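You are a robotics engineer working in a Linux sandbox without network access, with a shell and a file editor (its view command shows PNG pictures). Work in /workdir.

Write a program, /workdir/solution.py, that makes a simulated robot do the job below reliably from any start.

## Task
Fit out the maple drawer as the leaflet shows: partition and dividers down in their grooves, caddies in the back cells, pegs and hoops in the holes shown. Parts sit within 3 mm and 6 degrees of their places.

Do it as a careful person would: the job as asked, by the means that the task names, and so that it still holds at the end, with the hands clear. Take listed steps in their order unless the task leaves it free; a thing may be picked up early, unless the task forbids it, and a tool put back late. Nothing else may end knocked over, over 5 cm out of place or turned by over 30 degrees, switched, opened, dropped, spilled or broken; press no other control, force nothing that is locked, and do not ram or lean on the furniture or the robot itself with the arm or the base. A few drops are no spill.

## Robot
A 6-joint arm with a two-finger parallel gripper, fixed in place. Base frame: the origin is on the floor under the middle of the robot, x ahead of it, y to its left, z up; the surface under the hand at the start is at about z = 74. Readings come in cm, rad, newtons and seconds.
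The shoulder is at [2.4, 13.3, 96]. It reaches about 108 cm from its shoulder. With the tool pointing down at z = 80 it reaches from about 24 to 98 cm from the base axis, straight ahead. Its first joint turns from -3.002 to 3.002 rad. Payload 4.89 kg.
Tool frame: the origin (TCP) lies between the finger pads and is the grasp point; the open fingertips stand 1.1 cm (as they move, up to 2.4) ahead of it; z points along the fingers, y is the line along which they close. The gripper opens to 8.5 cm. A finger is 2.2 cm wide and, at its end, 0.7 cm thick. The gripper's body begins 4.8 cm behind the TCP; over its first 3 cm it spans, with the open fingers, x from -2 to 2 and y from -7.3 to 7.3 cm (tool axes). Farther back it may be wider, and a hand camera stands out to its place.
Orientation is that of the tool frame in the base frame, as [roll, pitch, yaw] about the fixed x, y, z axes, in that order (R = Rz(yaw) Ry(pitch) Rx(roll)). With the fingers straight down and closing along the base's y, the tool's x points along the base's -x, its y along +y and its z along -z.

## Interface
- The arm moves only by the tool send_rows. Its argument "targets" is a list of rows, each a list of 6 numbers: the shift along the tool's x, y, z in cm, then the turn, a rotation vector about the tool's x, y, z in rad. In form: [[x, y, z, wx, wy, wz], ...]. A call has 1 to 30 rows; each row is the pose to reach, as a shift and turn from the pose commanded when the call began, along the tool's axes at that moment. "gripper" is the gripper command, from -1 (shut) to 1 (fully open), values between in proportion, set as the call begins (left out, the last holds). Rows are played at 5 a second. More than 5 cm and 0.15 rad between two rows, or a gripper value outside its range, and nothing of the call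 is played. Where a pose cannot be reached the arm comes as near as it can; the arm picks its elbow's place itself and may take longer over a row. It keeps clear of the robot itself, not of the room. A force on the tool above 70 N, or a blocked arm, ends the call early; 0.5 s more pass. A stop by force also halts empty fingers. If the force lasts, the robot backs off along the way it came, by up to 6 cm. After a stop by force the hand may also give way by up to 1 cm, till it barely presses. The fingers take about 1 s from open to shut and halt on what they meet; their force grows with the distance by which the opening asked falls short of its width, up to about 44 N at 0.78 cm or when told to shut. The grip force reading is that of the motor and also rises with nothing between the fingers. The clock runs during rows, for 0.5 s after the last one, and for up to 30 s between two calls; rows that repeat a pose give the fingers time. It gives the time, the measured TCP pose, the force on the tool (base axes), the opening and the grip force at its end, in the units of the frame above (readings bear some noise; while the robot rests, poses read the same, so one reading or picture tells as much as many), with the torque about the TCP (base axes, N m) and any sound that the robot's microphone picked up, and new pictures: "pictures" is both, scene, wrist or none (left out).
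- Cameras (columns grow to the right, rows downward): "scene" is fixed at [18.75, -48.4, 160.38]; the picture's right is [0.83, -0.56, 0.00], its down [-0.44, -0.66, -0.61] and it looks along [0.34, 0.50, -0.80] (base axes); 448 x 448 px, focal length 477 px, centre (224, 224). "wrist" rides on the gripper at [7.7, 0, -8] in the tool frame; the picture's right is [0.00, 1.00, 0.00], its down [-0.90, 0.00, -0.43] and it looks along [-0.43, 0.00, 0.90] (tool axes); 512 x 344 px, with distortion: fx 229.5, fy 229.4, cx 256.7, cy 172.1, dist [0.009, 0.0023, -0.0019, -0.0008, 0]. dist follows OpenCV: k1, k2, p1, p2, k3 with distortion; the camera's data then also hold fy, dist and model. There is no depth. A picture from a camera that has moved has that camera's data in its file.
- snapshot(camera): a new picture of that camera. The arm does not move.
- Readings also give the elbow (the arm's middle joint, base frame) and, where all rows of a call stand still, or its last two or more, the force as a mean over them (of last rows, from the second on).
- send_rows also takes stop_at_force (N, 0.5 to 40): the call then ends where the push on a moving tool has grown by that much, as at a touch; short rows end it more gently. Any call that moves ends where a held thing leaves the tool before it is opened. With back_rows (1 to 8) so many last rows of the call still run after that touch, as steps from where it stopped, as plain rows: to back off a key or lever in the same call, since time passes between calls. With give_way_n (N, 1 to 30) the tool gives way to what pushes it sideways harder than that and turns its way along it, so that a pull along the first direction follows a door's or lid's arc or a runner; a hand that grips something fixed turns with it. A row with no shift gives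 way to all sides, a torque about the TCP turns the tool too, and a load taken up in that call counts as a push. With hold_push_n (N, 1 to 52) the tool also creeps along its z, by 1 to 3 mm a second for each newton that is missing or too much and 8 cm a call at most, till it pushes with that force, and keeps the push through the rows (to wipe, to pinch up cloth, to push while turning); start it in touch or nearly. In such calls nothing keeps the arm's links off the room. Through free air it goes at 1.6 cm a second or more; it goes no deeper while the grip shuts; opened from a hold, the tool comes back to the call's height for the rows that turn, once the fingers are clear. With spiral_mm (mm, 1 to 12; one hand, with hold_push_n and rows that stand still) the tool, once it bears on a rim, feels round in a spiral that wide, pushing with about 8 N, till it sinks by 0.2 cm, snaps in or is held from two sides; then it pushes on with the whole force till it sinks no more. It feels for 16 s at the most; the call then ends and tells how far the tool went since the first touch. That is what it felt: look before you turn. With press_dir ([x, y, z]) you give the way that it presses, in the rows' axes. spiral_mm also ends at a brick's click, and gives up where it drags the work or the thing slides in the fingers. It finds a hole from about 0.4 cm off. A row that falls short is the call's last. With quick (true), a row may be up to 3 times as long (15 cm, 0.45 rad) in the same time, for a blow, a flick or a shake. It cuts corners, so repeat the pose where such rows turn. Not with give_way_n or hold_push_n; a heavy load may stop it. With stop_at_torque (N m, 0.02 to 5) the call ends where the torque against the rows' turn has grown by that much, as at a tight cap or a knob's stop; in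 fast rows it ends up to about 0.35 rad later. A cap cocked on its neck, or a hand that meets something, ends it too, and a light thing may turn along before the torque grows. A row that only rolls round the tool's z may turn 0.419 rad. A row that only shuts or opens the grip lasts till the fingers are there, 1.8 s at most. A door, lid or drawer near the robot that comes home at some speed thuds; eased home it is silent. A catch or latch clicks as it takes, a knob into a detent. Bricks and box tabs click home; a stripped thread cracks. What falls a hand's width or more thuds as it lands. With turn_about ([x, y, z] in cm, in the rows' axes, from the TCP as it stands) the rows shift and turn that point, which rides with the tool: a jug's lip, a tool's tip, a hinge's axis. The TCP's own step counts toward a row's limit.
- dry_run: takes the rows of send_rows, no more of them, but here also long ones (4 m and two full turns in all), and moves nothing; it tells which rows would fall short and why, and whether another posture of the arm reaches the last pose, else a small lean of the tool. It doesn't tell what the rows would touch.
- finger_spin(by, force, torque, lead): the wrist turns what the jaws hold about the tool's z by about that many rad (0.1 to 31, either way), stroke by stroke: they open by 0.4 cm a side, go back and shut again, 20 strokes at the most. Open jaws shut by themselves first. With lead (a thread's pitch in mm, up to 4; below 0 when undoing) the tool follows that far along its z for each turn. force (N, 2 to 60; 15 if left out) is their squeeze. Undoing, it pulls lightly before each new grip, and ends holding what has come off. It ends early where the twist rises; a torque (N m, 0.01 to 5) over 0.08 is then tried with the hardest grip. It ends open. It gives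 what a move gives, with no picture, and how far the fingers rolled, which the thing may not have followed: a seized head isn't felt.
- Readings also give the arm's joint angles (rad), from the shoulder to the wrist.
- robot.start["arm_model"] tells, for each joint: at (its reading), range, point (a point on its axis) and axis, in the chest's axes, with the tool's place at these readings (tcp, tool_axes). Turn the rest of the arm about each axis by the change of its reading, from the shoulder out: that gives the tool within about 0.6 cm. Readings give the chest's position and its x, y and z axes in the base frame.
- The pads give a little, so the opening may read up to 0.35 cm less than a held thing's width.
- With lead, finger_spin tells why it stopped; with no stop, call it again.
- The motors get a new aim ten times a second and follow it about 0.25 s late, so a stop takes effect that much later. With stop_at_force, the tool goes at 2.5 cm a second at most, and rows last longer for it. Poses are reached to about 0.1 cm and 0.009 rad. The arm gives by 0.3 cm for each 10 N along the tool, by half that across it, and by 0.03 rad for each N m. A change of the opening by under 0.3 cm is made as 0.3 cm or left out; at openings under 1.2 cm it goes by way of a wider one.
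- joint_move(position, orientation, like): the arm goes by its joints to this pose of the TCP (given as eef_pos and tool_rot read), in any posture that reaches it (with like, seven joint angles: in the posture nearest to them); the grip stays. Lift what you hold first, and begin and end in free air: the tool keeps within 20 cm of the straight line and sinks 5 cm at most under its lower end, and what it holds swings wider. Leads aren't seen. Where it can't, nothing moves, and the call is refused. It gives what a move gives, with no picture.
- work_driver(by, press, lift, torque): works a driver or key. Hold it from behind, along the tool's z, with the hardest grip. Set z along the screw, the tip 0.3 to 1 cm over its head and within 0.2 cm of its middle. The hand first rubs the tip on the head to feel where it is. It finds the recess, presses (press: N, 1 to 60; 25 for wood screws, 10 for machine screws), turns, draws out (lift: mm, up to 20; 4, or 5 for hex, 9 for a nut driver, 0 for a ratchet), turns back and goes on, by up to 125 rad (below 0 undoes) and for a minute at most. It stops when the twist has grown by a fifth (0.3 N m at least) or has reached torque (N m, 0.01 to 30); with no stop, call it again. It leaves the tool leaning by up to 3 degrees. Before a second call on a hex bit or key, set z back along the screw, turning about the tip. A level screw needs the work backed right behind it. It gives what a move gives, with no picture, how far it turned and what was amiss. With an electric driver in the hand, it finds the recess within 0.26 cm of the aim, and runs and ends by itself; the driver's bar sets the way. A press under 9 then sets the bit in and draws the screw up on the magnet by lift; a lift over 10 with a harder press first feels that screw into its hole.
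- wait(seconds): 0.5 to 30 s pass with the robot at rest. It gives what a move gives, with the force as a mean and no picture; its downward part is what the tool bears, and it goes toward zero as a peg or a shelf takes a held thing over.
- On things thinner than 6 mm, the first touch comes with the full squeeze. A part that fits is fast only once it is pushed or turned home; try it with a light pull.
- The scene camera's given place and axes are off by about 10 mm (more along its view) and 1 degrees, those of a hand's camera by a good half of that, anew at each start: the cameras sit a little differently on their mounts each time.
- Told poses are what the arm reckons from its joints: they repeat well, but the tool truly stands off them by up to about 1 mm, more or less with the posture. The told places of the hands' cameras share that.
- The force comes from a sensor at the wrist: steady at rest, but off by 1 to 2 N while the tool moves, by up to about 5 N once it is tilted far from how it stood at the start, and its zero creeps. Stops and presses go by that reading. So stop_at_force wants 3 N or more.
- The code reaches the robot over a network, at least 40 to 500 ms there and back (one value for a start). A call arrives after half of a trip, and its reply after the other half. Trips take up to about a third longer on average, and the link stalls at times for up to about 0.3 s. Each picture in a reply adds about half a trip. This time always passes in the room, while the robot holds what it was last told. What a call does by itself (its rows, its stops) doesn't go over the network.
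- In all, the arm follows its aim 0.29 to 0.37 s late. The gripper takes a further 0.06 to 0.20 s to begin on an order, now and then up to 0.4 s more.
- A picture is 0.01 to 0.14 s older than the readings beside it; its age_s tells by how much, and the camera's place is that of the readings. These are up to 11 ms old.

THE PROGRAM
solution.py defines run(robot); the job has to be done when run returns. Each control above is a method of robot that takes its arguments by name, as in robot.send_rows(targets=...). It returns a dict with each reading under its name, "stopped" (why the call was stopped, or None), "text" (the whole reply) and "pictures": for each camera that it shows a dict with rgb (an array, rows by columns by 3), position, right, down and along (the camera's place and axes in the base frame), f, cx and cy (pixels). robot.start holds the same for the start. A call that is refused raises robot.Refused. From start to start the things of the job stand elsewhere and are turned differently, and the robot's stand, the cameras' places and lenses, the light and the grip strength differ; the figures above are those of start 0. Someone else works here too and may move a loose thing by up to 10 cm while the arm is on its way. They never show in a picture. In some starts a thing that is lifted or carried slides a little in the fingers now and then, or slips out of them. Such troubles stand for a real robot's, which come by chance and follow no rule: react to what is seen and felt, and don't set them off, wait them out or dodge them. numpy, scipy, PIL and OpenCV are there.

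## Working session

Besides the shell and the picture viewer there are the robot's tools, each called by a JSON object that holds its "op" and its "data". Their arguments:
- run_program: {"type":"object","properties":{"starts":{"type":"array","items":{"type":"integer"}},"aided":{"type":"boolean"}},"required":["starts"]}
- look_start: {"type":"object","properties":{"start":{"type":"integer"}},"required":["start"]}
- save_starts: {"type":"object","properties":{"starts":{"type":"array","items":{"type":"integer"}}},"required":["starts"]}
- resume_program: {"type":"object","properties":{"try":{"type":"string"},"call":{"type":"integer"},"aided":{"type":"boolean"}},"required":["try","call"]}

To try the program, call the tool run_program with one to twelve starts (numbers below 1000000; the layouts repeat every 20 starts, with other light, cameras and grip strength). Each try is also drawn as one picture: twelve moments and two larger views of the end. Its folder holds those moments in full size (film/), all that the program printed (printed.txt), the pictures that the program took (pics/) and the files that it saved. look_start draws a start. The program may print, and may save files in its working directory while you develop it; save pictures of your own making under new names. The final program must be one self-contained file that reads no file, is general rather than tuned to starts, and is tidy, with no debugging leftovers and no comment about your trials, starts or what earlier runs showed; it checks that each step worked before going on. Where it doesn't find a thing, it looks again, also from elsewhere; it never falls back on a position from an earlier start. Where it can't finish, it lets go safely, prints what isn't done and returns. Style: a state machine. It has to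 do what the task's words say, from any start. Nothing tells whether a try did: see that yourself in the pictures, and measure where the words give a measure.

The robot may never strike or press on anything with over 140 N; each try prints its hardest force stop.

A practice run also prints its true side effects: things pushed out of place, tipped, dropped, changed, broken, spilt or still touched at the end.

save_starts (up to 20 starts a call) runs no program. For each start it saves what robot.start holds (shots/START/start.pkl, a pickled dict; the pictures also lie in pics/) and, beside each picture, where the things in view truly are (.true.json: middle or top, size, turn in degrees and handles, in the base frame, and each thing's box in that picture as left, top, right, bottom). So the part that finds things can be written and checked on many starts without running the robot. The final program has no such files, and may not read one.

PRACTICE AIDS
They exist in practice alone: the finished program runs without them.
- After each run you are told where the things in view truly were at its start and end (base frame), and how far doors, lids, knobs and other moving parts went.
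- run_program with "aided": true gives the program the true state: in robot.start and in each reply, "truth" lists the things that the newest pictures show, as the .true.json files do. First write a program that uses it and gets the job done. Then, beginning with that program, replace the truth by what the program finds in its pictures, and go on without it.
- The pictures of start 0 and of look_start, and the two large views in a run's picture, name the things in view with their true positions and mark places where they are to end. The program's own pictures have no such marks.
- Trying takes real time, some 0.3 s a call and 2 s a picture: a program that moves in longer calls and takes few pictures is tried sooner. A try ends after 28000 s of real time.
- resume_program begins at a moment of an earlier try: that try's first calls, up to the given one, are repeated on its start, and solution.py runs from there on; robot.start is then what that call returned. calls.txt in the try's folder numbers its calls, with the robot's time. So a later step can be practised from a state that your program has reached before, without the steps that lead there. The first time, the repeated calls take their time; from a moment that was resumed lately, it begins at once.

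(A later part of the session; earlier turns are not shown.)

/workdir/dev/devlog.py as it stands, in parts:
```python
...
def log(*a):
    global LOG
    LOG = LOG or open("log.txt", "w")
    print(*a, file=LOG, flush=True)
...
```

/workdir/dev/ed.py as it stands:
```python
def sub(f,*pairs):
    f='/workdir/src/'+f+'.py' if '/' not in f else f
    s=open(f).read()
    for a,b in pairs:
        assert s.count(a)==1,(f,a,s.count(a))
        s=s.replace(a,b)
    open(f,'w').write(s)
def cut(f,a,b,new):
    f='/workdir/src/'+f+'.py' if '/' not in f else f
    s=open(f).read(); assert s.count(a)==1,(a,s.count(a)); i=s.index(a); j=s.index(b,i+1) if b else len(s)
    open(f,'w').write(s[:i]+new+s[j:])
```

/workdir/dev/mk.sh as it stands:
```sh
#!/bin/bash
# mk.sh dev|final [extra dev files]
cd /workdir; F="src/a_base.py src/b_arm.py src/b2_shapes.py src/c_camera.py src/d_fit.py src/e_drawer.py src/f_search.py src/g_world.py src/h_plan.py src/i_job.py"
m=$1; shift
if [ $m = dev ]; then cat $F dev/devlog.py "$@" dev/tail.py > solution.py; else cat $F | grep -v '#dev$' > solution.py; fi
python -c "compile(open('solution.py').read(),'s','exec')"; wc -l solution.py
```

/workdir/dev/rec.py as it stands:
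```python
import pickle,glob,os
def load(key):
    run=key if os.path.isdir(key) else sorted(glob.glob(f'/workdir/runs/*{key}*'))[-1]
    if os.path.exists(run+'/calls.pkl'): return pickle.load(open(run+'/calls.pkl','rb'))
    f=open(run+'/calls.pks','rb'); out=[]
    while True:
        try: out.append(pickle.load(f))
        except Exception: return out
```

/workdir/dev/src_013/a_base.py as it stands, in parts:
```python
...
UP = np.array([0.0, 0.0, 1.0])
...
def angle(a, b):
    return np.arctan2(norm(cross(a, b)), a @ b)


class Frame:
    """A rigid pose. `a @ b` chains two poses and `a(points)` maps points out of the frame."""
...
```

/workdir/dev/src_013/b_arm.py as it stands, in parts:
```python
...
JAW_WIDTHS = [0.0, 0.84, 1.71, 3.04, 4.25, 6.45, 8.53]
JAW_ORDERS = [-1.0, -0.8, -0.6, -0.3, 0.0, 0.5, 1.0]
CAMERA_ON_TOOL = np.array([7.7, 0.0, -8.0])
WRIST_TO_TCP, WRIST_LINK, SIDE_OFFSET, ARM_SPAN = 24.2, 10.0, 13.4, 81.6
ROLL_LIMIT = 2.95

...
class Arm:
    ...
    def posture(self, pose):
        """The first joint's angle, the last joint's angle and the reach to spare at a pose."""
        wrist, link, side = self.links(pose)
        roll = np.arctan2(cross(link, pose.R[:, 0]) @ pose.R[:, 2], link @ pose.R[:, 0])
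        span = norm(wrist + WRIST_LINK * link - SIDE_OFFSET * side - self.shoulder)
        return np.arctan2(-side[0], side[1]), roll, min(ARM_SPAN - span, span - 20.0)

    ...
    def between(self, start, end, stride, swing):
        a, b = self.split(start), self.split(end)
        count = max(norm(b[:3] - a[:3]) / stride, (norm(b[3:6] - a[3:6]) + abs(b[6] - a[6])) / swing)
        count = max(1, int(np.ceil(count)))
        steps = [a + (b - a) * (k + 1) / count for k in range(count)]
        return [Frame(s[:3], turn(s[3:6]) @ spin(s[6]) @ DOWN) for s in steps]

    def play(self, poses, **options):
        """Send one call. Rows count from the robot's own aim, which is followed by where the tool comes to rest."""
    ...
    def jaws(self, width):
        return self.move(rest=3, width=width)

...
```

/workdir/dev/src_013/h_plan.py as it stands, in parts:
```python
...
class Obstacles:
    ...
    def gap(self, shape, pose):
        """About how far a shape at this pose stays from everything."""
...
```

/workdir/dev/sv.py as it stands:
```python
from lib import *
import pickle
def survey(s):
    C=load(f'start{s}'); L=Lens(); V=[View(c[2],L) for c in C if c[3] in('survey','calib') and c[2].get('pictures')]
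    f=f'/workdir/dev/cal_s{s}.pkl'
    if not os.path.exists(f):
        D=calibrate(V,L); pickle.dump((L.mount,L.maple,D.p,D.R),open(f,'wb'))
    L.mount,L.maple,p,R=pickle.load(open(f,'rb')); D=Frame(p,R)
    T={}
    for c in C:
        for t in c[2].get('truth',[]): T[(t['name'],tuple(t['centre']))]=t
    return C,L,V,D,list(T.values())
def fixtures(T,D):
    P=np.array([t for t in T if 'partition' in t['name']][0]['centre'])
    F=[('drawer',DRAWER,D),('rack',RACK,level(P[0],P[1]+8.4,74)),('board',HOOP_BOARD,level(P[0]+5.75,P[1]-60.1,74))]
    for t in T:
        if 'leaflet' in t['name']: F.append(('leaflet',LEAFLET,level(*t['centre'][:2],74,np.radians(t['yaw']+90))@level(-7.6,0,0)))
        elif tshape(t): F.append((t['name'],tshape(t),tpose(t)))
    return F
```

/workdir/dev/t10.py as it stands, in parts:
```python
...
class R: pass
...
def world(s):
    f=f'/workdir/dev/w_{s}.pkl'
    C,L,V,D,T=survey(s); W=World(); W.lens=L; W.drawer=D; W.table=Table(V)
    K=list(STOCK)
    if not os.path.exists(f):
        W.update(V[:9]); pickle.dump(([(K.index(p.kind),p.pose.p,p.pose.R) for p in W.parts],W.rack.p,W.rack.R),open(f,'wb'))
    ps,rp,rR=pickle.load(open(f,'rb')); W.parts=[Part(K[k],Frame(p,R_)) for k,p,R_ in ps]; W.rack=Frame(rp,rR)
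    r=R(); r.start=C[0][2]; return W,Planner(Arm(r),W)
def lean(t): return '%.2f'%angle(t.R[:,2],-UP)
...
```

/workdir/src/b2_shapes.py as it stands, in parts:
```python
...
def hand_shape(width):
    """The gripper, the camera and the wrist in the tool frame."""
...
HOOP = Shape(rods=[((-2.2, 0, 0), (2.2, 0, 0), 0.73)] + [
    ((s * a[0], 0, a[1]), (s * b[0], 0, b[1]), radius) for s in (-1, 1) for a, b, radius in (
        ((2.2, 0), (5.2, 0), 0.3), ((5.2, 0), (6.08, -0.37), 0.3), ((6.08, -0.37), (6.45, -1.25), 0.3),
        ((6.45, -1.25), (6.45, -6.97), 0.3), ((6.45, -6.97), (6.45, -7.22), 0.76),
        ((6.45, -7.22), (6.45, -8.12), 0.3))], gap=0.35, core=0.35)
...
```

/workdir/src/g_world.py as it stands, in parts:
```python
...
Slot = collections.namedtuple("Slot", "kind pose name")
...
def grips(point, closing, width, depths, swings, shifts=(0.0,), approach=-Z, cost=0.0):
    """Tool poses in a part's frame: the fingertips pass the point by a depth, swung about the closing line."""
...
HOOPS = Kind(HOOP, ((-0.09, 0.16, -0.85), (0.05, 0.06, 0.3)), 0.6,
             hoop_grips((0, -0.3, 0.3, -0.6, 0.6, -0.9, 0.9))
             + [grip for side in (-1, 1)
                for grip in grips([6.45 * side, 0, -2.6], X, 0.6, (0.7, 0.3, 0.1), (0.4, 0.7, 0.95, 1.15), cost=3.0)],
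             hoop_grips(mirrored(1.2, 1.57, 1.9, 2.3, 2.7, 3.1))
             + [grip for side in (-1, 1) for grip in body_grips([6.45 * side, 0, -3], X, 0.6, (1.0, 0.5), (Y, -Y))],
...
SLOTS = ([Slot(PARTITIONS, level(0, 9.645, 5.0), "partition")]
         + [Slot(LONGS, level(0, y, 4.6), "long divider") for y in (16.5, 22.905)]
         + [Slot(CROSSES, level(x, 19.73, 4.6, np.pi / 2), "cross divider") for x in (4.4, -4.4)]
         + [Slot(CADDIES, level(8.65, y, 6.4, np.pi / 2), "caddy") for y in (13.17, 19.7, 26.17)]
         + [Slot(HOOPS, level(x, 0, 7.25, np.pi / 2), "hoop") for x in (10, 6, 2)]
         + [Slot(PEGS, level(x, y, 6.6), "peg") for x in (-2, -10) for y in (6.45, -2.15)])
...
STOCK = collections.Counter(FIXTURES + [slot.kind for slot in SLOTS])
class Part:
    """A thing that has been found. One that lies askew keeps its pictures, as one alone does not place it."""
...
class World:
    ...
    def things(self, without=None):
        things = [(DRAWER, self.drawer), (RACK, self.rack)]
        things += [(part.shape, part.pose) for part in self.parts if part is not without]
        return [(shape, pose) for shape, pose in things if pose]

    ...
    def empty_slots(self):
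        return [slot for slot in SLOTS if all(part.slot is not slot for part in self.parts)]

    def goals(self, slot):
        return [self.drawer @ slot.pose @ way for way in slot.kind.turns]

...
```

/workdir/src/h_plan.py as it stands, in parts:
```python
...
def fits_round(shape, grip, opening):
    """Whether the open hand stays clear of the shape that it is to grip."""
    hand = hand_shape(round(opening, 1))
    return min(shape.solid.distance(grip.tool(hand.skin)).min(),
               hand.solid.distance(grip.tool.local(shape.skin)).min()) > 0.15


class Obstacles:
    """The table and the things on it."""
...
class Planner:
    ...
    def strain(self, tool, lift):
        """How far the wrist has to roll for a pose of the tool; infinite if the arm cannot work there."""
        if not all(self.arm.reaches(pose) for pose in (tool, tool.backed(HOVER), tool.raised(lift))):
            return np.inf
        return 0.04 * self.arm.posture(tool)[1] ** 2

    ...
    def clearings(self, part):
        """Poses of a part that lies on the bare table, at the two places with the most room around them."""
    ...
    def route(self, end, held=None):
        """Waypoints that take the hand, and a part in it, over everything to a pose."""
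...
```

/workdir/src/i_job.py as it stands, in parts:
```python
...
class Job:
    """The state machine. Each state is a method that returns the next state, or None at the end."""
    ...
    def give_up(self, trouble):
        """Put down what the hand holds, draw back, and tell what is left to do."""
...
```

```bash
cd /workdir && pkill -f t10.py; cat > dev/t11.py <<'E'
import sys; sys.argv=['x','1']
from t10 import *
W,P=world(40)
for n in (8,9,10):
  for m,slot in enumerate(SLOTS[:n]):
    if any(p.slot is slot for p in W.parts): continue
    part=[p for p in W.parts if p.kind is slot.kind and not p.slot][0]; part.pose=W.goals(slot)[0]; part.slot=slot
  slot=SLOTS[n]; part=[p for p in W.parts if p.kind is slot.kind and not p.slot][0]; O=Obstacles(W.things(part))
  spots=P.clearings(part); print(n,len(spots))
  for g in HOOPS.grips:
    sw=angle(g.tool.R[:,2],-UP)
    if sw<.85: continue
    ends=[goal@g.tool for goal in W.goals(slot)]
    put=[(round(e.R[2]@CAMERA_ON_TOOL),round(P.strain(e,3),1),round(O.gap(hand_shape(round(g.width+1,1)),e),2)) for e in ends]
    t=min([s@g.tool for s in spots],key=lambda t:t.R[2,2])
    if n==8 or g.width<1: print(g.tool.p,g.tool.R[:,2],g.width,'self',fits_round(HOOP,g,g.width+1.1),'pick lean',lean(t),[round(O.gap(hand_shape(round(w,1)),t),2) for w in (g.width,g.width+1.1)],put) if (g.tool.p[0]>=0 and g.tool.R[1,2]>.5 and g.tool.R[2,0]>0) else 0
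E
python dev/t11.py
```

```text
8 16
[ 0.3  -0.77  0.61] [-0.3   0.75 -0.59] 1.43 self True pick lean 0.73 [np.float64(-1.39), np.float64(-1.68)] [(6, np.float64(0.1), np.float32(-1.25)), (6, np.float64(0.1), np.float32(1.5))]
[ 0.58 -0.66  0.53] [-0.56  0.65 -0.51] 1.43 self True pick lean 0.87 [np.float64(-1.48), np.float64(-1.78)] [(7, np.float64(0.1), np.float32(0.06)), (7, np.float64(0.0), np.float32(1.45))]
[ 0.52 -1.33  1.05] [-0.3   0.75 -0.59] 1.43 self True pick lean 0.73 [np.float64(-0.83), np.float64(-1.12)] [(6, np.float64(0.1), np.float32(-1.49)), (6, np.float64(0.1), np.float32(2.58))]
[ 1.   -1.15  0.91] [-0.56  0.65 -0.51] 1.43 self True pick lean 0.87 [np.float64(-1.0), np.float64(-1.3)] [(7, np.float64(0.1), np.float32(0.0)), (7, np.float64(0.0), np.float32(1.81))]
[ 6.45 -1.38 -1.61] [ 0.    0.81 -0.58] 0.6 self True pick lean 0.62 [np.float64(-0.45), np.float64(-0.42)] [(11, np.float64(0.0), np.float32(-3.8)), (11, np.float64(0.3), np.float32(0.08))]
[ 6.45 -1.55 -1.91] [ 0.    0.91 -0.41] 0.6 self True pick lean 0.42 [np.float64(-0.33), np.float64(-0.3)] [(10, inf, np.float32(-2.62)), (10, np.float64(0.3), np.float32(-0.14))]
[ 6.45 -1.71 -1.38] [ 0.    0.81 -0.58] 0.6 self True pick lean 0.62 [np.float64(-0.12), np.float64(-0.1)] [(11, np.float64(0.0), np.float32(-3.96)), (11, np.float64(0.3), np.float32(0.2))]
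[ 6.45 -1.91 -1.74] [ 0.    0.91 -0.41] 0.6 self True pick lean 0.42 [np.float64(0.04), np.float64(0.07)] [(10, inf, np.float32(-2.49)), (10, np.float64(0.3), np.float32(-0.01))]
[ 6.45 -1.87 -1.26] [ 0.    0.81 -0.58] 0.6 self True pick lean 0.62 [np.float64(0.04), np.float64(0.07)] [(11, np.float64(0.0), np.float32(-3.96)), (11, np.float64(0.3), np.float32(0.31))]
[ 6.45 -2.1  -1.66] [ 0.    0.91 -0.41] 0.6 self True pick lean 0.42 [np.float64(0.22), np.float64(0.25)] [(10, inf, np.float32(-2.49)), (10, np.float64(0.3), np.float32(-0.01))]
9 16
[ 6.45 -1.38 -1.61] [ 0.    0.81 -0.58] 0.6 self True pick lean 0.62 [np.float64(-0.45), np.float64(-0.42)] [(11, np.float64(0.0), np.float32(-1.24)), (11, inf, np.float32(0.08))]
[ 6.45 -1.55 -1.91] [ 0.    0.91 -0.41] 0.6 self True pick lean 0.42 [np.float64(-0.33), np.float64(-0.3)] [(10, np.float64(0.0), np.float32(-4.33)), (10, inf, np.float32(-0.14))]
[ 6.45 -1.71 -1.38] [ 0.    0.81 -0.58] 0.6 self True pick lean 0.62 [np.float64(-0.12), np.float64(-0.1)] [(11, np.float64(0.0), np.float32(-1.24)), (11, inf, np.float32(0.2))]
[ 6.45 -1.91 -1.74] [ 0.    0.91 -0.41] 0.6 self True pick lean 0.42 [np.float64(0.04), np.float64(0.07)] [(10, np.float64(0.0), np.float32(-4.33)), (10, inf, np.float32(-0.08))]
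[ 6.45 -1.87 -1.26] [ 0.    0.81 -0.58] 0.6 self True pick lean 0.62 [np.float64(0.04), np.float64(0.07)] [(11, np.float64(0.0), np.float32(-1.3)), (11, inf, np.float32(0.31))]
[ 6.45 -2.1  -1.66] [ 0.    0.91 -0.41] 0.6 self True pick lean 0.42 [np.float64(0.22), np.float64(0.25)] [(10, np.float64(0.0), np.float32(-4.33)), (10, inf, np.float32(-0.08))]
10 16
[ 6.45 -1.38 -1.61] [ 0.    0.81 -0.58] 0.6 self True pick lean 0.62 [np.float64(-0.45), np.float64(-0.42)] [(11, np.float64(0.0), np.float32(-0.51)), (11, inf, np.float32(0.08))]
[ 6.45 -1.55 -1.91] [ 0.    0.91 -0.41] 0.6 self True pick lean 0.42 [np.float64(-0.33), np.float64(-0.3)] [(10, np.float64(0.0), np.float32(-2.09)), (10, inf, np.float32(-0.28))]
[ 6.45 -1.71 -1.38] [ 0.    0.81 -0.58] 0.6 self True pick lean 0.62 [np.float64(-0.12), np.float64(-0.1)] [(11, np.float64(0.0), np.float32(-0.49)), (11, inf, np.float32(0.2))]
[ 6.45 -1.91 -1.74] [ 0.    0.91 -0.41] 0.6 self True pick lean 0.42 [np.float64(0.04), np.float64(0.07)] [(10, np.float64(0.0), np.float32(-2.43)), (10, inf, np.float32(-0.37))]
[ 6.45 -1.87 -1.26] [ 0.    0.81 -0.58] 0.6 self True pick lean 0.62 [np.float64(0.04), np.float64(0.07)] [(11, np.float64(0.0), np.float32(-0.48)), (11, inf, np.float32(0.3))]
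[ 6.45 -2.1  -1.66] [ 0.    0.91 -0.41] 0.6 self True pick lean 0.42 [np.float64(0.22), np.float64(0.25)] [(10, np.float64(0.0), np.float32(-2.43)), (10, inf, np.float32(-0.37))]
```

```bash
cd /workdir && python - <<'E'
import sys; sys.path[:0]=['dev']
from ed import *
sub('g_world',('''             + [grip for side in (-1, 1)
                for grip in grips([6.45 * side, 0, -2.6], X, 0.6, (0.7, 0.3, 0.1), (0.4, 0.7, 0.95, 1.15), cost=3.0)],''',
'''             + [grip for side in (-1, 1) for grip in grips([6.45 * side, 0, -2.6], X, 0.6, (0.7, 0.3, 0.05, -0.2),
                                                           (0.4, 0.7, 0.85, 0.95, 1.05, 1.15), cost=3.0)],'''))
E
cat > dev/drop.py <<'E'


# ---- development only: let parts fall on the way, and go on with the next slot when stuck
DROP_RANDOM = np.random.default_rng()
DROPS = {int(DROP_RANDOM.choice(c)) for c in DROP_SETS}
ONLY = globals().get("ONLY")
_travel = Job.travel
def travel(self, end, width=None):
    n = SLOTS.index(self.slot) if self.slot else None
    if self.hold and n in DROPS and self.robot.tag == "carry":
        DROPS.remove(n)
        a, b = self.planner.route(end, self.part)
        up, on = self.arm.between(self.arm.aim, a, 4.5, 0.13), self.arm.between(a, b, 4.5, 0.13)
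        k = len(up) + (0 if DROP_RANDOM.uniform() < 0.55 else DROP_RANDOM.integers(1, len(on) + 2))
        rows = up + [a] + on + [b] * 4
        self.arm.play(rows[:min(k, 26)])
        self.arm.play(rows[k:k + 2], gripper=float(np.interp(self.arm.width + 0.7, JAW_WIDTHS, JAW_ORDERS)))
        self.arm.jaws(0)
        log("   DROPPED", self.slot.name, self.arm.pose.p, k - len(up), len(on))
        return False
    return _travel(self, end, width)
Job.travel = travel
def skip(self, slot):
    ghost = Part(slot.kind, Frame([0, 0, -500])); ghost.slot = slot; ghost.ghost = True
    self.world.parts.append(ghost); STOCK[slot.kind] += 1
def run_on(self):
    state = self.survey
    while state:
        try:
            self.robot.tag = state.__name__; log("%6.1f" % self.arm.reply["clock"], state.__name__, self.slot.name if self.slot else "", self.arm.pose.p, "w", self.arm.width)
            first = state.__name__ == "survey"
            state = state()
            if first and ONLY:
                for n, slot in enumerate(SLOTS):
                    if n not in ONLY: skip(self, slot)
        except Stuck as trouble:
            self.give_up(trouble)
            if not self.slot or not self.world.empty_slots(): return
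            print("skipped", SLOTS.index(self.slot)); skip(self, self.slot)
            for part in self.world.parts:
                if part.kind is self.slot.kind and part.askew: part.slot = Slot(None, None, ""); part.ghost = True
            state = self.choose
Job.run = run_on
_confirm = World.confirm
World.confirm = lambda self, part, views: hasattr(part, "ghost") or _confirm(self, part, views)
_count = Job.count
Job.count = lambda self, what, most: _count(self, what, 4 if what.startswith("find a ") else most)
E
echo 'DROP_SETS = [[0, 1, 2], [3, 4], [5, 6, 7], [8, 9, 10], [11, 12, 13, 14]]' > dev/set_all.py
python dev/t10.py 3 40 2>&1 | grep -i hoop; dev/mk.sh dev dev/set_all.py dev/drop.py
```

```text
hoop [ 56. -24.] 1.5 aside(14) w0.6 c4.5 0.00>0.00 [-11. -49.  -1.] | direct w0.6 c11.1 0.72>0.85 t 11
hoop [ 65. -19.] 1.5 aside(16) w0.6 c4.5 0.00>0.00 [-11. -49.  -1.] | aside(16) w0.6 c4.4 0.00>0.00 [-11. -49.  -1.] | aside(16) w0.6 c4.4 0.00>0.00 [-11. -49.  -1.] | aside(16) w0.6 c4.4 0.00>0.00 [-11. -49.  -1.] t 45
1800 solution.py
```

```bash
cd /workdir && python - <<'E'
import sys; sys.path[:0]=['dev']
from rec import load
C=load('013_start60'); m=C[0][2]['arm_model']; print(m['range'],m['at'])
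E
sed -i 's/if (g.tool.p\[0\]>=0 and g.tool.R\[1,2\]>.5 and g.tool.R\[2,0\]>0) else 0/if (g.width<1 and g.tool.R[1,2]>.5 and g.tool.R[2,0]>0 and g.cost>5) else 0/; s/round(P.strain(e,3),1)/np.round(P.arm.posture(e)[1:],2).tolist()/; s/round(O.gap(hand_shape(round(g.width+1,1)),e),2)/round(float(O.gap(hand_shape(round(g.width+1,1)),e)),2)/; s/round(O.gap(hand_shape(round(w,1)),t),2)/round(float(O.gap(hand_shape(round(w,1)),t)),2)/; s/(8,9,10)/(9,10)/' dev/t11.py; python dev/t11.py | cut -c1-200
```

```text
[[-2.96706, 2.96706], [-1.65806, 1.95477], [0.0, 0.0], [0.03491, 2.86234], [-1.15192, 4.76475], [-2.96706, 2.96706], [-3.05433, 3.05433]] [0.32969, -0.08378, 0.0, 1.77919, 1.69698, 1.57062, 0.32952]
9 16
[-6.45 -2.04 -1.43] [ 0.    0.87 -0.5 ] 0.6 self True pick lean 0.52 [0.17, 0.2] [(11, [-0.1, 11.06], -3.98), (11, [3.11, 6.79], 0.22)]
[ 6.45 -2.04 -1.43] [ 0.    0.87 -0.5 ] 0.6 self True pick lean 0.52 [0.17, 0.2] [(11, [-0.01, 10.14], -3.31), (11, [2.87, 4.14], 0.14)]
[-6.45 -2.14 -1.64] [ 0.    0.91 -0.41] 0.6 self True pick lean 0.42 [0.27, 0.3] [(10, [-0.08, 9.1], -3.92), (10, [3.11, 7.73], 0.11)]
[ 6.45 -2.14 -1.64] [ 0.    0.91 -0.41] 0.6 self True pick lean 0.42 [0.27, 0.3] [(10, [-0.01, 8.2], -4.33), (10, [2.91, 5.11], -0.08)]
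[-6.45 -1.95 -0.89] [ 0.    0.75 -0.66] 0.6 self True pick lean 0.72 [0.18, 0.21] [(11, [-0.13, 15.2], -0.37), (11, [3.1, 6.42], 0.64)]
[ 6.45 -1.95 -0.89] [ 0.    0.75 -0.66] 0.6 self True pick lean 0.72 [0.18, 0.21] [(11, [-0.02, 14.23], -0.37), (11, [2.83, 3.95], 0.75)]
[-6.45 -2.11 -1.09] [ 0.    0.81 -0.58] 0.6 self True pick lean 0.62 [0.28, 0.31] [(11, [-0.12, 12.95], -2.19), (11, [3.11, 6.18], 0.54)]
[ 6.45 -2.11 -1.09] [ 0.    0.81 -0.58] 0.6 self True pick lean 0.62 [0.28, 0.31] [(11, [-0.01, 12.0], -1.52), (11, [2.85, 3.56], 0.4)]
[-6.45 -2.25 -1.31] [ 0.    0.87 -0.5 ] 0.6 self True pick lean 0.52 [0.39, 0.42] [(11, [-0.1, 10.83], -3.98), (11, [3.11, 6.54], 0.28)]
[ 6.45 -2.25 -1.31] [ 0.    0.87 -0.5 ] 0.6 self True pick lean 0.52 [0.39, 0.42] [(11, [-0.01, 9.91], -3.41), (11, [2.87, 3.86], 0.19)]
[-6.45 -2.37 -1.54] [ 0.    0.91 -0.41] 0.6 self True pick lean 0.42 [0.49, 0.52] [(10, [-0.08, 8.86], -3.68), (10, [3.11, 7.47], 0.12)]
[ 6.45 -2.37 -1.54] [ 0.    0.91 -0.41] 0.6 self True pick lean 0.42 [0.49, 0.52] [(10, [-0.01, 7.96], -4.33), (10, [2.91, 4.83], 0.02)]
10 16
[-6.45 -2.04 -1.43] [ 0.    0.87 -0.5 ] 0.6 self True pick lean 0.52 [0.17, 0.2] [(11, [-0.1, 15.12], -1.64), (11, [3.1, 3.06], 0.22)]
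[ 6.45 -2.04 -1.43] [ 0.    0.87 -0.5 ] 0.6 self True pick lean 0.52 [0.17, 0.2] [(11, [-0.01, 14.13], -0.9), (11, [2.82, -0.1], 0.14)]
[-6.45 -2.14 -1.64] [ 0.    0.91 -0.41] 0.6 self True pick lean 0.42 [0.27, 0.3] [(10, [-0.08, 13.16], -3.05), (10, [3.11, 4.19], -0.37)]
[ 6.45 -2.14 -1.64] [ 0.    0.91 -0.41] 0.6 self True pick lean 0.42 [0.27, 0.3] [(10, [-0.01, 12.2], -2.43), (10, [2.86, 1.1], -0.37)]
[-6.45 -1.95 -0.89] [ 0.    0.75 -0.66] 0.6 self True pick lean 0.72 [0.18, 0.21] [(11, [-0.14, 19.23], -0.37), (11, [3.1, 2.4], 0.76)]
[ 6.45 -1.95 -0.89] [ 0.    0.75 -0.66] 0.6 self True pick lean 0.72 [0.18, 0.21] [(11, [-0.02, 18.2], -0.37), (11, [2.78, -0.53], 0.68)]
[-6.45 -2.11 -1.09] [ 0.    0.81 -0.58] 0.6 self True pick lean 0.62 [0.28, 0.31] [(11, [-0.12, 16.99], -0.4), (11, [3.1, 2.28], 0.56)]
[ 6.45 -2.11 -1.09] [ 0.    0.81 -0.58] 0.6 self True pick lean 0.62 [0.28, 0.31] [(11, [-0.02, 15.99], -0.4), (11, [2.79, -0.85], 0.43)]
[-6.45 -2.25 -1.31] [ 0.    0.87 -0.5 ] 0.6 self True pick lean 0.52 [0.39, 0.42] [(11, [-0.1, 14.89], -1.64), (11, [3.1, 2.8], 0.28)]
[ 6.45 -2.25 -1.31] [ 0.    0.87 -0.5 ] 0.6 self True pick lean 0.52 [0.39, 0.42] [(11, [-0.01, 13.9], -0.9), (11, [2.82, -0.39], 0.18)]
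[-6.45 -2.37 -1.54] [ 0.    0.91 -0.41] 0.6 self True pick lean 0.42 [0.49, 0.52] [(10, [-0.08, 12.92], -3.05), (10, [3.11, 3.93], -0.37)]
[ 6.45 -2.37 -1.54] [ 0.    0.91 -0.41] 0.6 self True pick lean 0.42 [0.49, 0.52] [(10, [-0.01, 11.97], -2.43), (10, [2.86, 0.8], -0.37)]
```

```bash
cd /workdir && sed -i 's/span - 20.0/span - 17.0/; s/ROLL_LIMIT = 2.95/ROLL_LIMIT = 2.98/' src/b_arm.py && dev/mk.sh dev dev/set_all.py dev/drop.py
```

```text
1800 solution.py
```

{"op": "run_program", "data": {"starts": [73,74], "aided": true}}

```text
start 73: the program ran to its end; ended at 1271 s after 473 calls; force stops 0; side effects: dr peg1 on the floor; picture: runs/014_start73/film.png
truly, at the start (base frame, cm): maple drawer box middle [64.7, 10.1, 78.3], turned -92.0 degrees; grooved partition middle [67.5, 36.1, 77.8], turned 0.0 degrees; long divider middle [67.5, 40.3, 77.6], turned 0.0 degrees; cross divider middle [67.5, 48.7, 77.6], turned 0.0 degrees; long divider middle [67.5, 44.5, 77.6], turned 0.0 degrees; cross divider middle [67.5, 52.9, 77.6], turned 0.0 degrees; plate peg middle [52.4, -34.0, 77.7], turned 161.0 degrees; plate peg middle [57.3, -33.9, 77.7], turned 57.0 degrees; plate peg middle [52.1, -38.8, 77.7], turned 133.0 degrees; plate peg middle [61.4, -43.1, 77.7], turned 38.0 degrees; lid hoop middle [71.0, -24.0, 79.1], turned -90.0 degrees; lid hoop middle [76.0, -24.0, 79.1], turned -90.0 degrees; lid hoop middle [81.0, -24.0, 79.1], turned -90.0 degrees; lift-out caddy middle [55.0, -17.5, 77.7], turned -95.0 degrees; lift-out caddy middle [55.2, -24.8, 77.7], turned -90.0 degrees; lift-out caddy middle [86.8, -38.2, 77.7], turned 138.0 degrees
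truly, at the end (base frame, cm): maple drawer box middle [64.7, 10.1, 78.3], turned -92.0 degrees; grooved partition middle [67.4, 37.9, 78.1], turned 0.0 degrees; long divider middle [67.5, 40.6, 77.6], turned 0.0 degrees; cross divider middle [71.5, 19.5, 78.0], turned -92.0 degrees; long divider middle [66.9, 16.5, 78.0], turned -2.0 degrees; cross divider middle [62.6, 19.9, 78.0], turned -92.0 degrees; plate peg middle [64.5, 6.5, 79.0], turned 152.0 degrees; plate peg middle [64.1, -2.1, 79.0], turned 133.0 degrees; plate peg middle [56.5, 6.8, 79.0], turned 68.0 degrees; lid hoop middle [76.2, -0.4, 79.8], turned -92.0 degrees; lid hoop middle [79.7, -18.5, 76.3], turned -104.0 degrees; lid hoop middle [72.2, -0.2, 79.8], turned -92.0 degrees; lift-out caddy middle [75.4, 12.9, 78.9], turned -92.0 degrees; lift-out caddy middle [75.7, 19.3, 78.9], turned -92.0 degrees; lift-out caddy middle [75.9, 25.8, 78.9], turned 88.0 degrees; leaflet middle [100.6, 4.1, 87.3], turned -76.0 degrees
Stopped: could not find a partition that can be taken. Not in place: 1 x partition, 2 x long divider, 2 x cross divider, 3 x caddy, 3 x hoop, 4 x peg
skipped 0
Stopped: could not find a long divider that can be taken. Not in place: 1 x long divider, 2 x cross divider, 3 x caddy, 3 x hoop, 4 x peg
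skipped 2
Stopped: could not find a hoop that can be taken. Not in place: 1 x hoop, 4 x peg
skipped 10
Stopped: could not find a peg that can be taken. Not in place: 1 x peg
skipped 14
All parts sit in their places.

start 74: the program ran to its end; ended at 942 s after 441 calls; force stops 0; side effects: none; picture: runs/014_start74/film.png
truly, at the start (base frame, cm): maple drawer box middle [61.5, 14.7, 78.3], turned -87.0 degrees; grooved partition middle [67.5, 41.1, 77.8], turned 0.0 degrees; long divider middle [67.5, 45.3, 77.6], turned 0.0 degrees; cross divider middle [67.5, 53.7, 77.6], turned 0.0 degrees; long divider middle [67.5, 49.5, 77.6], turned 0.0 degrees; cross divider middle [67.5, 57.9, 77.6], turned 0.0 degrees; plate peg middle [49.9, -20.5, 77.7], turned -124.0 degrees; plate peg middle [57.7, -19.7, 77.7], turned 123.0 degrees; plate peg middle [58.8, -15.3, 77.7], turned 83.0 degrees; plate peg middle [54.8, -14.9, 77.7], turned -41.0 degrees; lid hoop middle [71.0, -19.0, 79.1], turned -90.0 degrees; lid hoop middle [76.0, -19.0, 79.1], turned -90.0 degrees; lid hoop middle [81.0, -19.0, 79.1], turned -90.0 degrees; lift-out caddy middle [53.5, -39.9, 77.7], turned -151.0 degrees; lift-out caddy middle [64.2, -36.1, 77.7], turned 33.0 degrees; lift-out caddy middle [53.3, -27.8, 77.7], turned 0.0 degrees
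truly, at the end (base frame, cm): maple drawer box middle [61.5, 14.7, 78.3], turned -87.0 degrees; grooved partition middle [63.5, 14.4, 78.2], turned 3.0 degrees; long divider middle [63.1, 21.2, 78.0], turned 3.0 degrees; cross divider middle [67.4, 24.7, 78.0], turned 93.0 degrees; long divider middle [62.8, 27.6, 78.0], turned 3.0 degrees; cross divider middle [58.6, 24.2, 78.0], turned 93.0 degrees; plate peg middle [53.6, 10.8, 79.0], turned -100.0 degrees; plate peg middle [61.9, 2.6, 79.0], turned 131.0 degrees; plate peg middle [61.5, 11.2, 79.0], turned 136.0 degrees; plate peg middle [53.9, 2.0, 80.0], turned -180.0 degrees; lid hoop middle [73.8, 5.2, 79.8], turned -87.0 degrees; lid hoop middle [69.8, 5.0, 79.8], turned -87.0 degrees; lid hoop middle [65.8, 4.9, 79.8], turned -87.0 degrees; lift-out caddy middle [71.2, 31.3, 78.9], turned -87.0 degrees; lift-out caddy middle [71.6, 24.7, 78.9], turned 93.0 degrees; lift-out caddy middle [71.8, 18.4, 78.9], turned -87.0 degrees
All parts sit in their places.
```

```bash
cd /workdir && cat dev/lg.sh; grep -n "DROPPED\|GIVE UP\|chose\|aside\|LOSE" runs/014_start73/log.txt | awk '!/chose False True.* True 0/' | cut -c1-170 | head -60; echo; grep -n "DROPPED\|GIVE UP\|chose\|aside\|LOSE" runs/014_start74/log.txt | awk '!/chose False True.* True 0/'| cut -c1-170
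```

```text
#!/bin/bash
# lg.sh RUN t0 t1 [width]: log lines between two clock times
awk -v a=$2 -v b=$3 '/^ *[0-9]+\.[0-9] /{t=$1} t>=a&&t<=b' /workdir/runs/$1/log.txt | sed 's/  */ /g' | cut -c1-${4:-170}
31:   DROPPED partition [67.18 27.37 90.47] 1 6
32:   LOSE [67.18 27.37 90.47] None None
56:   chose True True [67.42 38.11 77.91] [ 0.  -0.8  0.6] False 0
57:   chose True False [67.42 38.11 77.91] [ 0.  -0.8  0.6] True 9
61:   LOSE [50.38 41.87 80.66] None None
83:   chose True True [67.43 37.99 78.06] [ 0.   -0.75  0.66] False 0
84:   chose True False [67.43 37.99 78.06] [ 0.   -0.75  0.66] False 0
93:   chose True True [67.43 38.01 78.04] [ 0.   -0.75  0.66] False 0
94:   chose True False [67.43 38.01 78.04] [ 0.   -0.75  0.66] False 0
96:GIVE UP could not find a partition that can be taken
98:   chose False True [67.47 41.05 77.57] [ 0. -0.  1.] False 0
124:   chose False True [67.47 41.05 77.57] [ 0. -0.  1.] False 0
125:   chose False False [67.47 41.05 77.57] [ 0. -0.  1.] False 0
135:   chose False True [67.45 41.04 77.56] [ 0. -0.  1.] False 0
136:   chose False False [67.45 41.04 77.56] [ 0. -0.  1.] False 0
145:   chose False True [67.45 41.05 77.55] [ 0. -0.  1.] False 0
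146:   chose False False [67.45 41.05 77.55] [ 0. -0.  1.] False 0
167:   chose False True [67.46 41.02 77.55] [ 0. -0.  1.] False 0
168:   chose False False [67.46 41.02 77.55] [ 0. -0.  1.] False 0
178:   chose False True [67.45 41.04 77.54] [ 0. -0.  1.] False 0
179:   chose False False [67.45 41.04 77.54] [ 0. -0.  1.] False 0
181:GIVE UP could not find a long divider that can be taken
215:   DROPPED cross divider [65.94 50.57 88.93] 0 13
216:   LOSE [65.94 50.57 88.93] None None
300:   DROPPED caddy [ 85.35 -33.46  93.34] 0 15
301:   LOSE [ 85.35 -33.46  93.34] None None
344:   DROPPED hoop [ 76.16 -12.14  92.54] 2 6
345:   LOSE [ 76.16 -12.14  92.54] None None
361:   chose True True [ 76.01 -17.37  72.51] [0.   0.04 1.  ] False 0
362:   chose True True [ 69.96 -23.99  79.24] [-0.   -0.26  0.97] True 0
385:   chose True True [ 76.01 -17.37  72.51] [0.   0.04 1.  ] False 0
386:   chose True False [ 76.01 -17.37  72.51] [0.   0.04 1.  ] False 0
410:   chose True True [ 76.01 -17.37  72.51] [0.   0.04 1.  ] False 0
411:   chose True False [ 76.01 -17.37  72.51] [0.   0.04 1.  ] False 0
479:   chose True True [ 77.12 -17.62  72.69] [-0.   -0.26  0.96] True 0
483:   LOSE [ 76.4  -17.5   84.53] None None
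497:   chose True True [ 74.05 -16.51  73.41] [-0.13 -0.6   0.79] False 0
498:   chose True False [ 74.05 -16.51  73.41] [-0.13 -0.6   0.79] False 0
526:   chose True True [ 73.4  -16.61  73.96] [-0.05 -0.77  0.63] True 0
530:   LOSE [ 75.9  -17.83  84.51] None None
552:   chose True True [ 76.36 -17.31  72.48] [ 0.04 -0.04  1.  ] False 0
553:   chose True False [ 76.36 -17.31  72.48] [ 0.04 -0.04  1.  ] False 0
555:GIVE UP could not find a hoop that can be taken
566:   DROPPED peg [ 59.44 -21.74  90.96] 2 10
567:   LOSE [ 59.44 -21.74  90.96] None None
581:   chose False True [ 59.23 -23.49  74.98] [-1. -0.  0.] False 0
605:   chose False True [ 59.23 -23.49  74.98] [-1. -0.  0.] False 0
629:   chose False True [ 59.23 -23.49  74.98] [-1. -0.  0.] False 0
653:   chose False True [ 59.23 -23.49  74.98] [-1. -0.  0.] False 0
654:   chose False False [ 59.23 -23.49  74.98] [-1. -0.  0.] True 336
663:1080.2 set_aside peg [49.9  50.14 86.99] w 7.48
666:   aside 0.78 [-1.  0. -0.] [0.2 0.3 0.4] stopped in row 6: the force on the tool changed by
667:   LOSE [ 51.13 -53.04  76.47] stopped in row 6: the force on the tool changed by as much as was asked; the commanded pose now lies on the row's line, as far along as
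679:   chose True True [ 67.75 -65.16  81.33] [-0.4  -0.   -0.92] False 0
680:   chose True False [ 67.75 -65.16  81.33] [-0.4  -0.   -0.92] True 336
684:   LOSE [ 72.54 -59.14  84.53] None None
720:   chose True True [ 87.88 -64.01  77.6 ] [-0.01  0.03 -1.  ] False 0
721:   chose True False [ 87.88 -64.01  77.6 ] [-0.01  0.03 -1.  ] False 0
723:GIVE UP could not find a peg that can be taken

31:   DROPPED partition [66.79 36.65 90.47] 0 6
32:   LOSE [66.79 36.65 90.47] None None
140:   DROPPED cross divider [67.28 25.66 89.33] 11 13
141:   LOSE [67.28 25.66 89.33] None None
156:   chose True True [67.46 29.59 83.85] [0.05 0.02 1.  ] True 0
249:   DROPPED caddy [ 64.64 -31.76  93.29] 0 14
250:   LOSE [ 64.64 -31.76  93.29] None None
319:   DROPPED hoop [ 75.54 -14.93  92.54] 0 6
320:   LOSE [ 75.54 -14.93  92.54] None None
439:   DROPPED peg [62.14  2.58 92.62] 5 5
440:   LOSE [62.14  2.58 92.62] None None
473:   chose True True [63.97 -1.91 77.21] [-1.    0.    0.01] False 0
474:   chose True False [63.97 -1.91 77.21] [-1.    0.    0.01] True 336
483: 742.5 set_aside peg [47.94 55.09 89.3 ] w 1.96
486:   aside -0.08 [ 1. -0.  0.] [-2.2  1.4  1.8] stopped in row 7: the force on the tool changed by
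548:   LOSE [ 44.99 -44.02  81.19] None None
```

View /workdir/runs/014_start73/film.png

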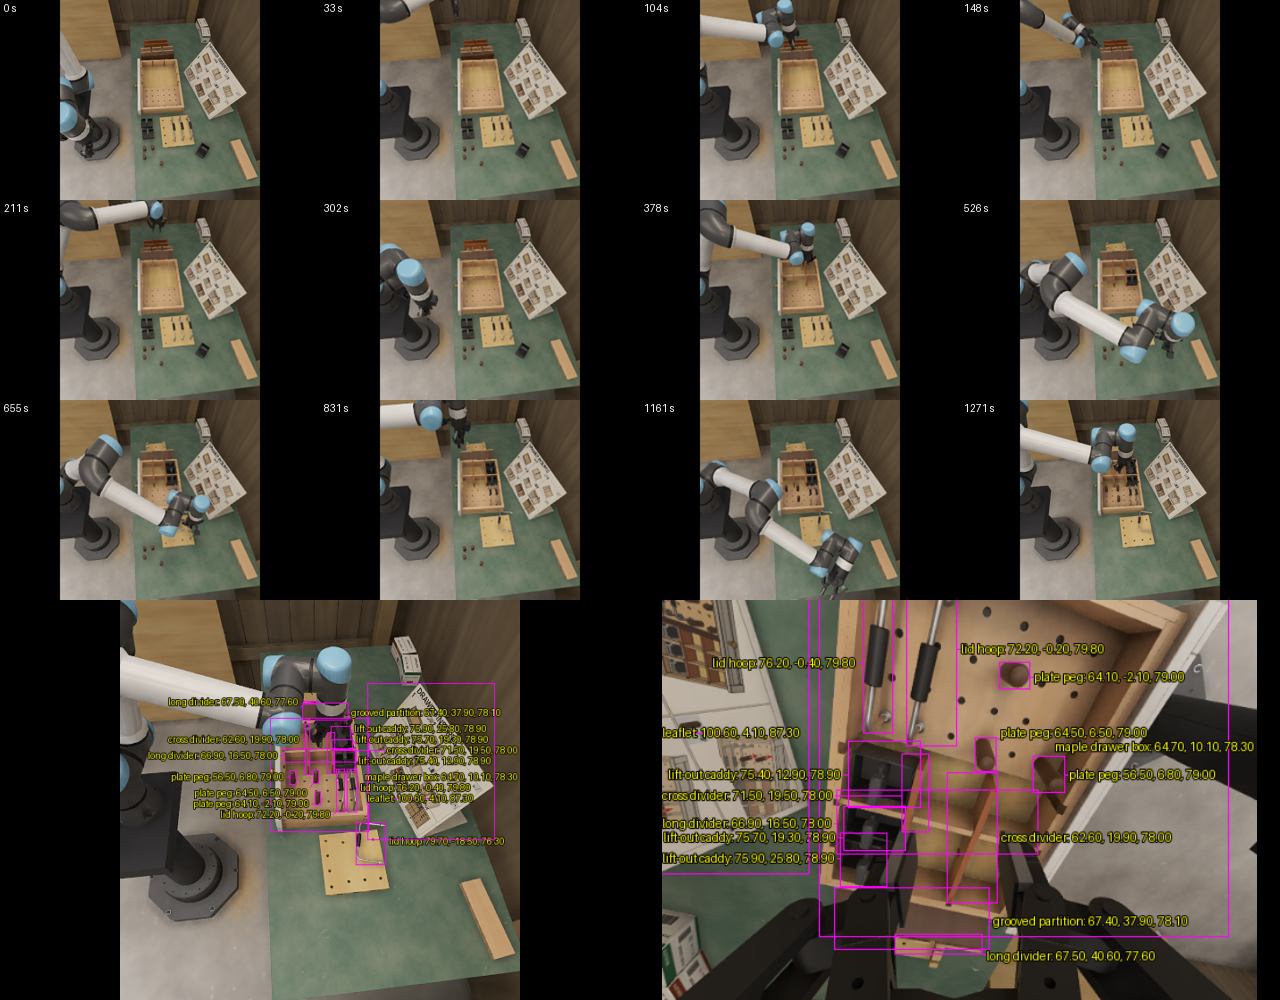

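```bash
cd /workdir && sed -n '474,580p' runs/014_start74/log.txt | sed 's/  */ /g' | grep -v "drawer edges" | cut -c1-210
```

```text
 chose True False [63.97 -1.91 77.21] [-1. 0. 0.01] True 336
 680.6 approach peg [64.14 6.33 98.99] w 0.0
 plan cost 7.49 grip [ 1.96 0. -1. ] lean 0.46 open 3.0700000000000003 roll -2.86
 track peg sup 0.74 n 75 step [ 0.08 -0.09 -0.04] 0.010 err [ 0.75 -0.39 -0.16]
 723.3 grasp peg [58.97 0.89 85.02] w 2.99
 at pick [ 0. 0.01 -0.02 -0.96 0.03 -1.32] 
 track peg sup 0.60 n 79 step [ 0.02 -0.05 -0.05] 0.011 err [ 0.77 -0.43 -0.24]
 closed 1.96 step [ 0.03 0.05 0.06 -0. -0.01 -0. ]
 736.5 carry peg [61.57 -0.62 79.17] w 1.96
 742.5 set_aside peg [47.94 55.09 89.3 ] w 1.96
 held peg *0.43 [ 0.01 -0.02 -0. 0. 0.16 -0.01] 0.47 [ 0.15 -0.03 -0.1 0. 0.16 -0.01] 0.44 [-0.06 -0.02 0.08 0. 0.3 -0.01] 0.54 [ 0.41 -0.02 -0.13 0.01 -141.38 -0.01] err [ 0.63 -0.67 -0.2 ]
 aside -0.08 [ 1. -0. 0.] [-2.2 1.4 1.8] stopped in row 7: the force on the tool changed by
 track peg sup 0.67 n 89 step [0.06 0.03 0.1 ] 0.035 err [ 0.6 -0.54 -0.18]
 764.2 choose peg [ 46.42 -45.46 83.56] w 2.83
 chose False True [ 57.69 -19.53 77.61] [-0. -0. 1.] True 0
 764.2 approach peg [ 46.42 -45.46 83.56] w 2.83
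 plan cost 0.49 grip [0. 0. 0.25] lean 0.00 open 3.9699999999999998 roll -1.81
 track peg sup 0.86 n 94 step [-0.04 -0.18 -0. ] 0.001 err [-0.05 -0. -0.09]
 777.2 approach peg [ 57.61 -19.43 88.16] w 3.96
 plan cost 0.16 grip [0. 0. 0.25] lean 0.00 open 3.9699999999999998 roll -1.29
 track peg sup 0.84 n 94 step [-0. 0.01 -0. ] 0.001 err [-0.05 0.01 -0.09]
 780.5 approach peg [ 57.63 -19.72 88.27] w 3.96
 plan cost 0.07 grip [0. 0. 0.25] lean 0.00 open 3.9699999999999998 roll -0.76
 track peg sup 0.85 n 94 step [-0.01 0.03 -0. ] 0.001 err [-0.06 0.04 -0.1 ]
 783.8 grasp peg [ 57.61 -19.71 88.23] w 3.96
 at pick [-0.02 0.03 0. 0.25 0.53 4.61] 
 track peg sup 0.79 n 90 step [-0.06 0.05 -0.01] 0.001 err [-0.12 0.08 -0.11]
 closed 1.96 step [ 0.04 0.08 0.01 0. -0. 0. ]
 790.5 carry peg [ 57.6 -19.7 81.74] w 1.96
 795.0 align peg [62.27 2.8 92.49] w 1.96
 held peg *0.63 [-0.04 0.05 0. 0.05 -0.39 -0. ] 0.69 [-0.09 0.05 0.01 0.02 -0.24 -0. ] 0.69 [-0.16 0.06 0.13 0. -0.11 0. ] 0.69 [-0.1 0.06 0.07 0.01 -4.48 -0. ] err [-0.04 0.05 -0.15]
 off [-0.34 -0.29 -7.31] [ 1.72 -1.5 -4.78]
 held peg *0.64 [ 0.03 -0.04 0. 0.05 -0.31 -0. ] 0.57 [ 0.09 -0.04 -0.01 0.05 -0.49 -0. ] 0.64 [-0.08 -0.04 0.15 0.05 -0.22 0. ] 0.64 [-0.1 -0.04 0.16 0.06 5.11 -0.01] err [-0.12 0. -0.18]
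 off [0.02 0.01 0.03] [ 1.75 -1.19 -4.64]
 799.1 insert peg [61.92 2.5 85.16] w 1.96
 down -0.05 [0.05 0.03] [-0.3 1. 1.3] [-0.13, -0.05, 0.01] stopped in row 6: the force on the tool changed by
 803.0 centre peg [62. 2.55 83.04] w 1.96
 803.0 release peg [62. 2.55 83.04] w 1.96
 sits peg sup 0.85 col 0.96 [-0. 0.03 -0.03]
 806.9 choose peg [61.99 2.56 90.48] w 2.83
 chose False True [ 49.96 -20.34 77.6 ] [-0. 0. 1.] True 0
 806.9 approach peg [61.99 2.56 90.48] w 2.83
 plan cost 1.04 grip [0. 0. 0.25] lean 0.00 open 3.9699999999999998 roll -0.59
 track peg sup 0.86 n 94 step [-0.14 -0.1 -0. ] 0.001 err [-0.08 0.07 -0.1 ]
 810.9 grasp peg [ 49.99 -20.35 88.23] w 3.96
 at pick [ 0. -0.01 -0.03 -3.8 1.52 4.15] 
 track peg sup 0.82 n 89 step [-0.02 0.05 -0.01] 0.000 err [-0.1 0.12 -0.11]
 closed 1.96 step [ 0.04 0.04 -0.02 -0. 0. 0. ]
 818.0 carry peg [ 49.81 -20.43 81.69] w 1.96
 822.7 align peg [53.55 10.78 92.15] w 1.96
 held peg *0.64 [-0.03 -0.02 0. 0.05 -0.57 -0. ] 0.60 [ 0.04 -0.02 -0.01 0.04 -0.55 -0. ] 0.69 [-0.11 -0.02 0.13 0.08 -0.46 -0. ] 0.69 [-0.09 -0.02 0.12 0.08 -4.71 0. ] err [-0.06 0.06 -0.15]
 off [-0.05 0.07 -7.01] [-0.55 0.34 3.78]
 held peg *0.60 [-0. 0.02 -0. 0.06 -0.08 -0. ] 0.50 [-0.07 0.01 0.01 0.01 0.52 0. ] 0.59 [-0.07 0.02 0.12 0.05 0. -0. ] 0.59 [ 0.04 0.02 -0.04 0.05 -2.72 -0. ] err [-0.02 0.03 -0.16]
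 off [0.05 0.05 0. ] [-0.5 0.41 2.5 ]
 826.8 insert peg [53.49 10.83 85.14] w 1.96
 down -0.05 [ 0.04 -0.01] [-0.4 0.2 0.6] [-0.12, -0.09, 0.02] stopped in row 6: the force on the tool changed by
 830.6 centre peg [53.58 10.86 82.99] w 1.96
 830.6 release peg [53.58 10.86 82.99] w 1.96
 sits peg sup 0.83 col 0.66 [-0.01 0.04 -0.02]
 834.6 choose peg [53.55 10.86 90.5 ] w 2.97
 chose False True [ 51.01 -49.95 74.99] [-1. 0. 0.] True 0
 834.6 approach peg [53.55 10.86 90.5 ] w 2.97
 plan cost 7.79 grip [-1.58 0. -0.47] lean 0.77 open 3.9699999999999998 roll -0.27
 track peg sup 0.70 n 94 step [-0.4 0.35 -0.01] 0.002 err [ 0.2 -0.2 -0.03]
 842.2 grasp peg [ 45.37 -44.35 81.19] w 3.96
 at pick [-0.01 -0.01 -0. 2.28 0. -1.35] 
 track peg sup 0.46 n 48 step [-0.31 0.43 0. ] 0.031 err [-0.2 0.14 -0.03]
 LOSE [ 44.99 -44.02 81.19] None None
 851.1 search peg [ 44.99 -44.02 81.19] w 3.96
 track board sup 0.86 n 158 step [ 0.11 -0.07 0.01] 0.003 err [0. 0. 0.]
 find peg False 0.66,0.74/0.6 0.37,0.31/18.9
 868.0 choose peg [ 54.93 -48.7 98.96] w 3.96
 chose False True [ 50.86 -49.81 74.97] [-1. 0. 0.] True 0
 868.0 approach peg [ 54.93 -48.7 98.96] w 3.96
 plan cost 8.21 grip [ 1.58 0. -0.47] lean 0.77 open 3.9699999999999998 roll -0.26
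 track peg sup 0.73 n 95 step [-0.28 0.19 -0.01] 0.006 err [ 0.2 -0.2 -0.04]
 879.5 grasp peg [ 45.25 -44.17 81.19] w 3.96
 at pick [-0.02 -0.11 0.04 -4.68 1.29 -1.53] 
 track peg sup 0.70 n 79 step [-0.05 0.06 -0.03] 0.003 err [ 0.15 -0.15 -0.07]
 closed 1.96 step [ 0.06 -0.1 0.01 -0. 0. 0. ]
 888.5 carry peg [ 48.42 -47.28 76.77] w 1.96
 894.9 align peg [54.32 0.14 90.74] w 1.96
 held peg 0.55 [-0.07 -0.02 -0.03 -0.02 -0.15 -0.02] 0.55 [-0.19 -0.01 0.05 0.01 0.58 0.01] *0.62 [-0.34 0.04 0.34 -0. -0.13 -0. ] 0.60 [-0.09 -0.01 -0.05 -0. 4.23 -0.01] err [ 0.07 0.1 -0.75]
 off [ 0.7 0.46 -6.11] [-0.33 0.88 24.23]
 held peg *0.54 [ 0.01 -0.02 -0. -0.02 -0.32 -0.03] 0.55 [ 0.13 -0.01 -0.06 -0.02 -0.62 -0.02] 0.53 [-0.15 0.03 0.26 -0.03 -0.25 -0.04] 0.64 [ 0.01 -0.03 0.1 0.01 -25.06 0.02] err [ 0.03 0.13 -0.72]
 off [-0.02 -0.01 -0.04] [ 1.6 2.15 -1.9 ]
 898.8 insert peg [55.04 0.61 84.66] w 1.96
 down 0.38 [-0.03 0.02] [ 0.2 -1.6 -0.2] [0.16, -0.07, -0.04] stopped in row 5: the force on the tool changed by
 searched 0.18 [ 0.1 -0.29] [ 0.16 -1.16 7.08] [0.31, -0.14, -0.08] 
 down 0.14 [ 0.07 -0.31] [ 0.2 -1. -0.4] [0.09, -0.05, -0.01] stopped in row 2: the force on the tool changed by
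 921.1 centre peg [55.08 0.3 82.66] w 1.96
 921.1 release peg [55.08 0.3 82.66] w 1.96
 sits peg sup 0.75 col 0.96 [-0.18 0.11 0.02]
 925.1 choose peg [58.2 -4.77 87.03] w 2.83
 925.1 inspect peg [58.2 -4.77 87.03] w 2.83
```

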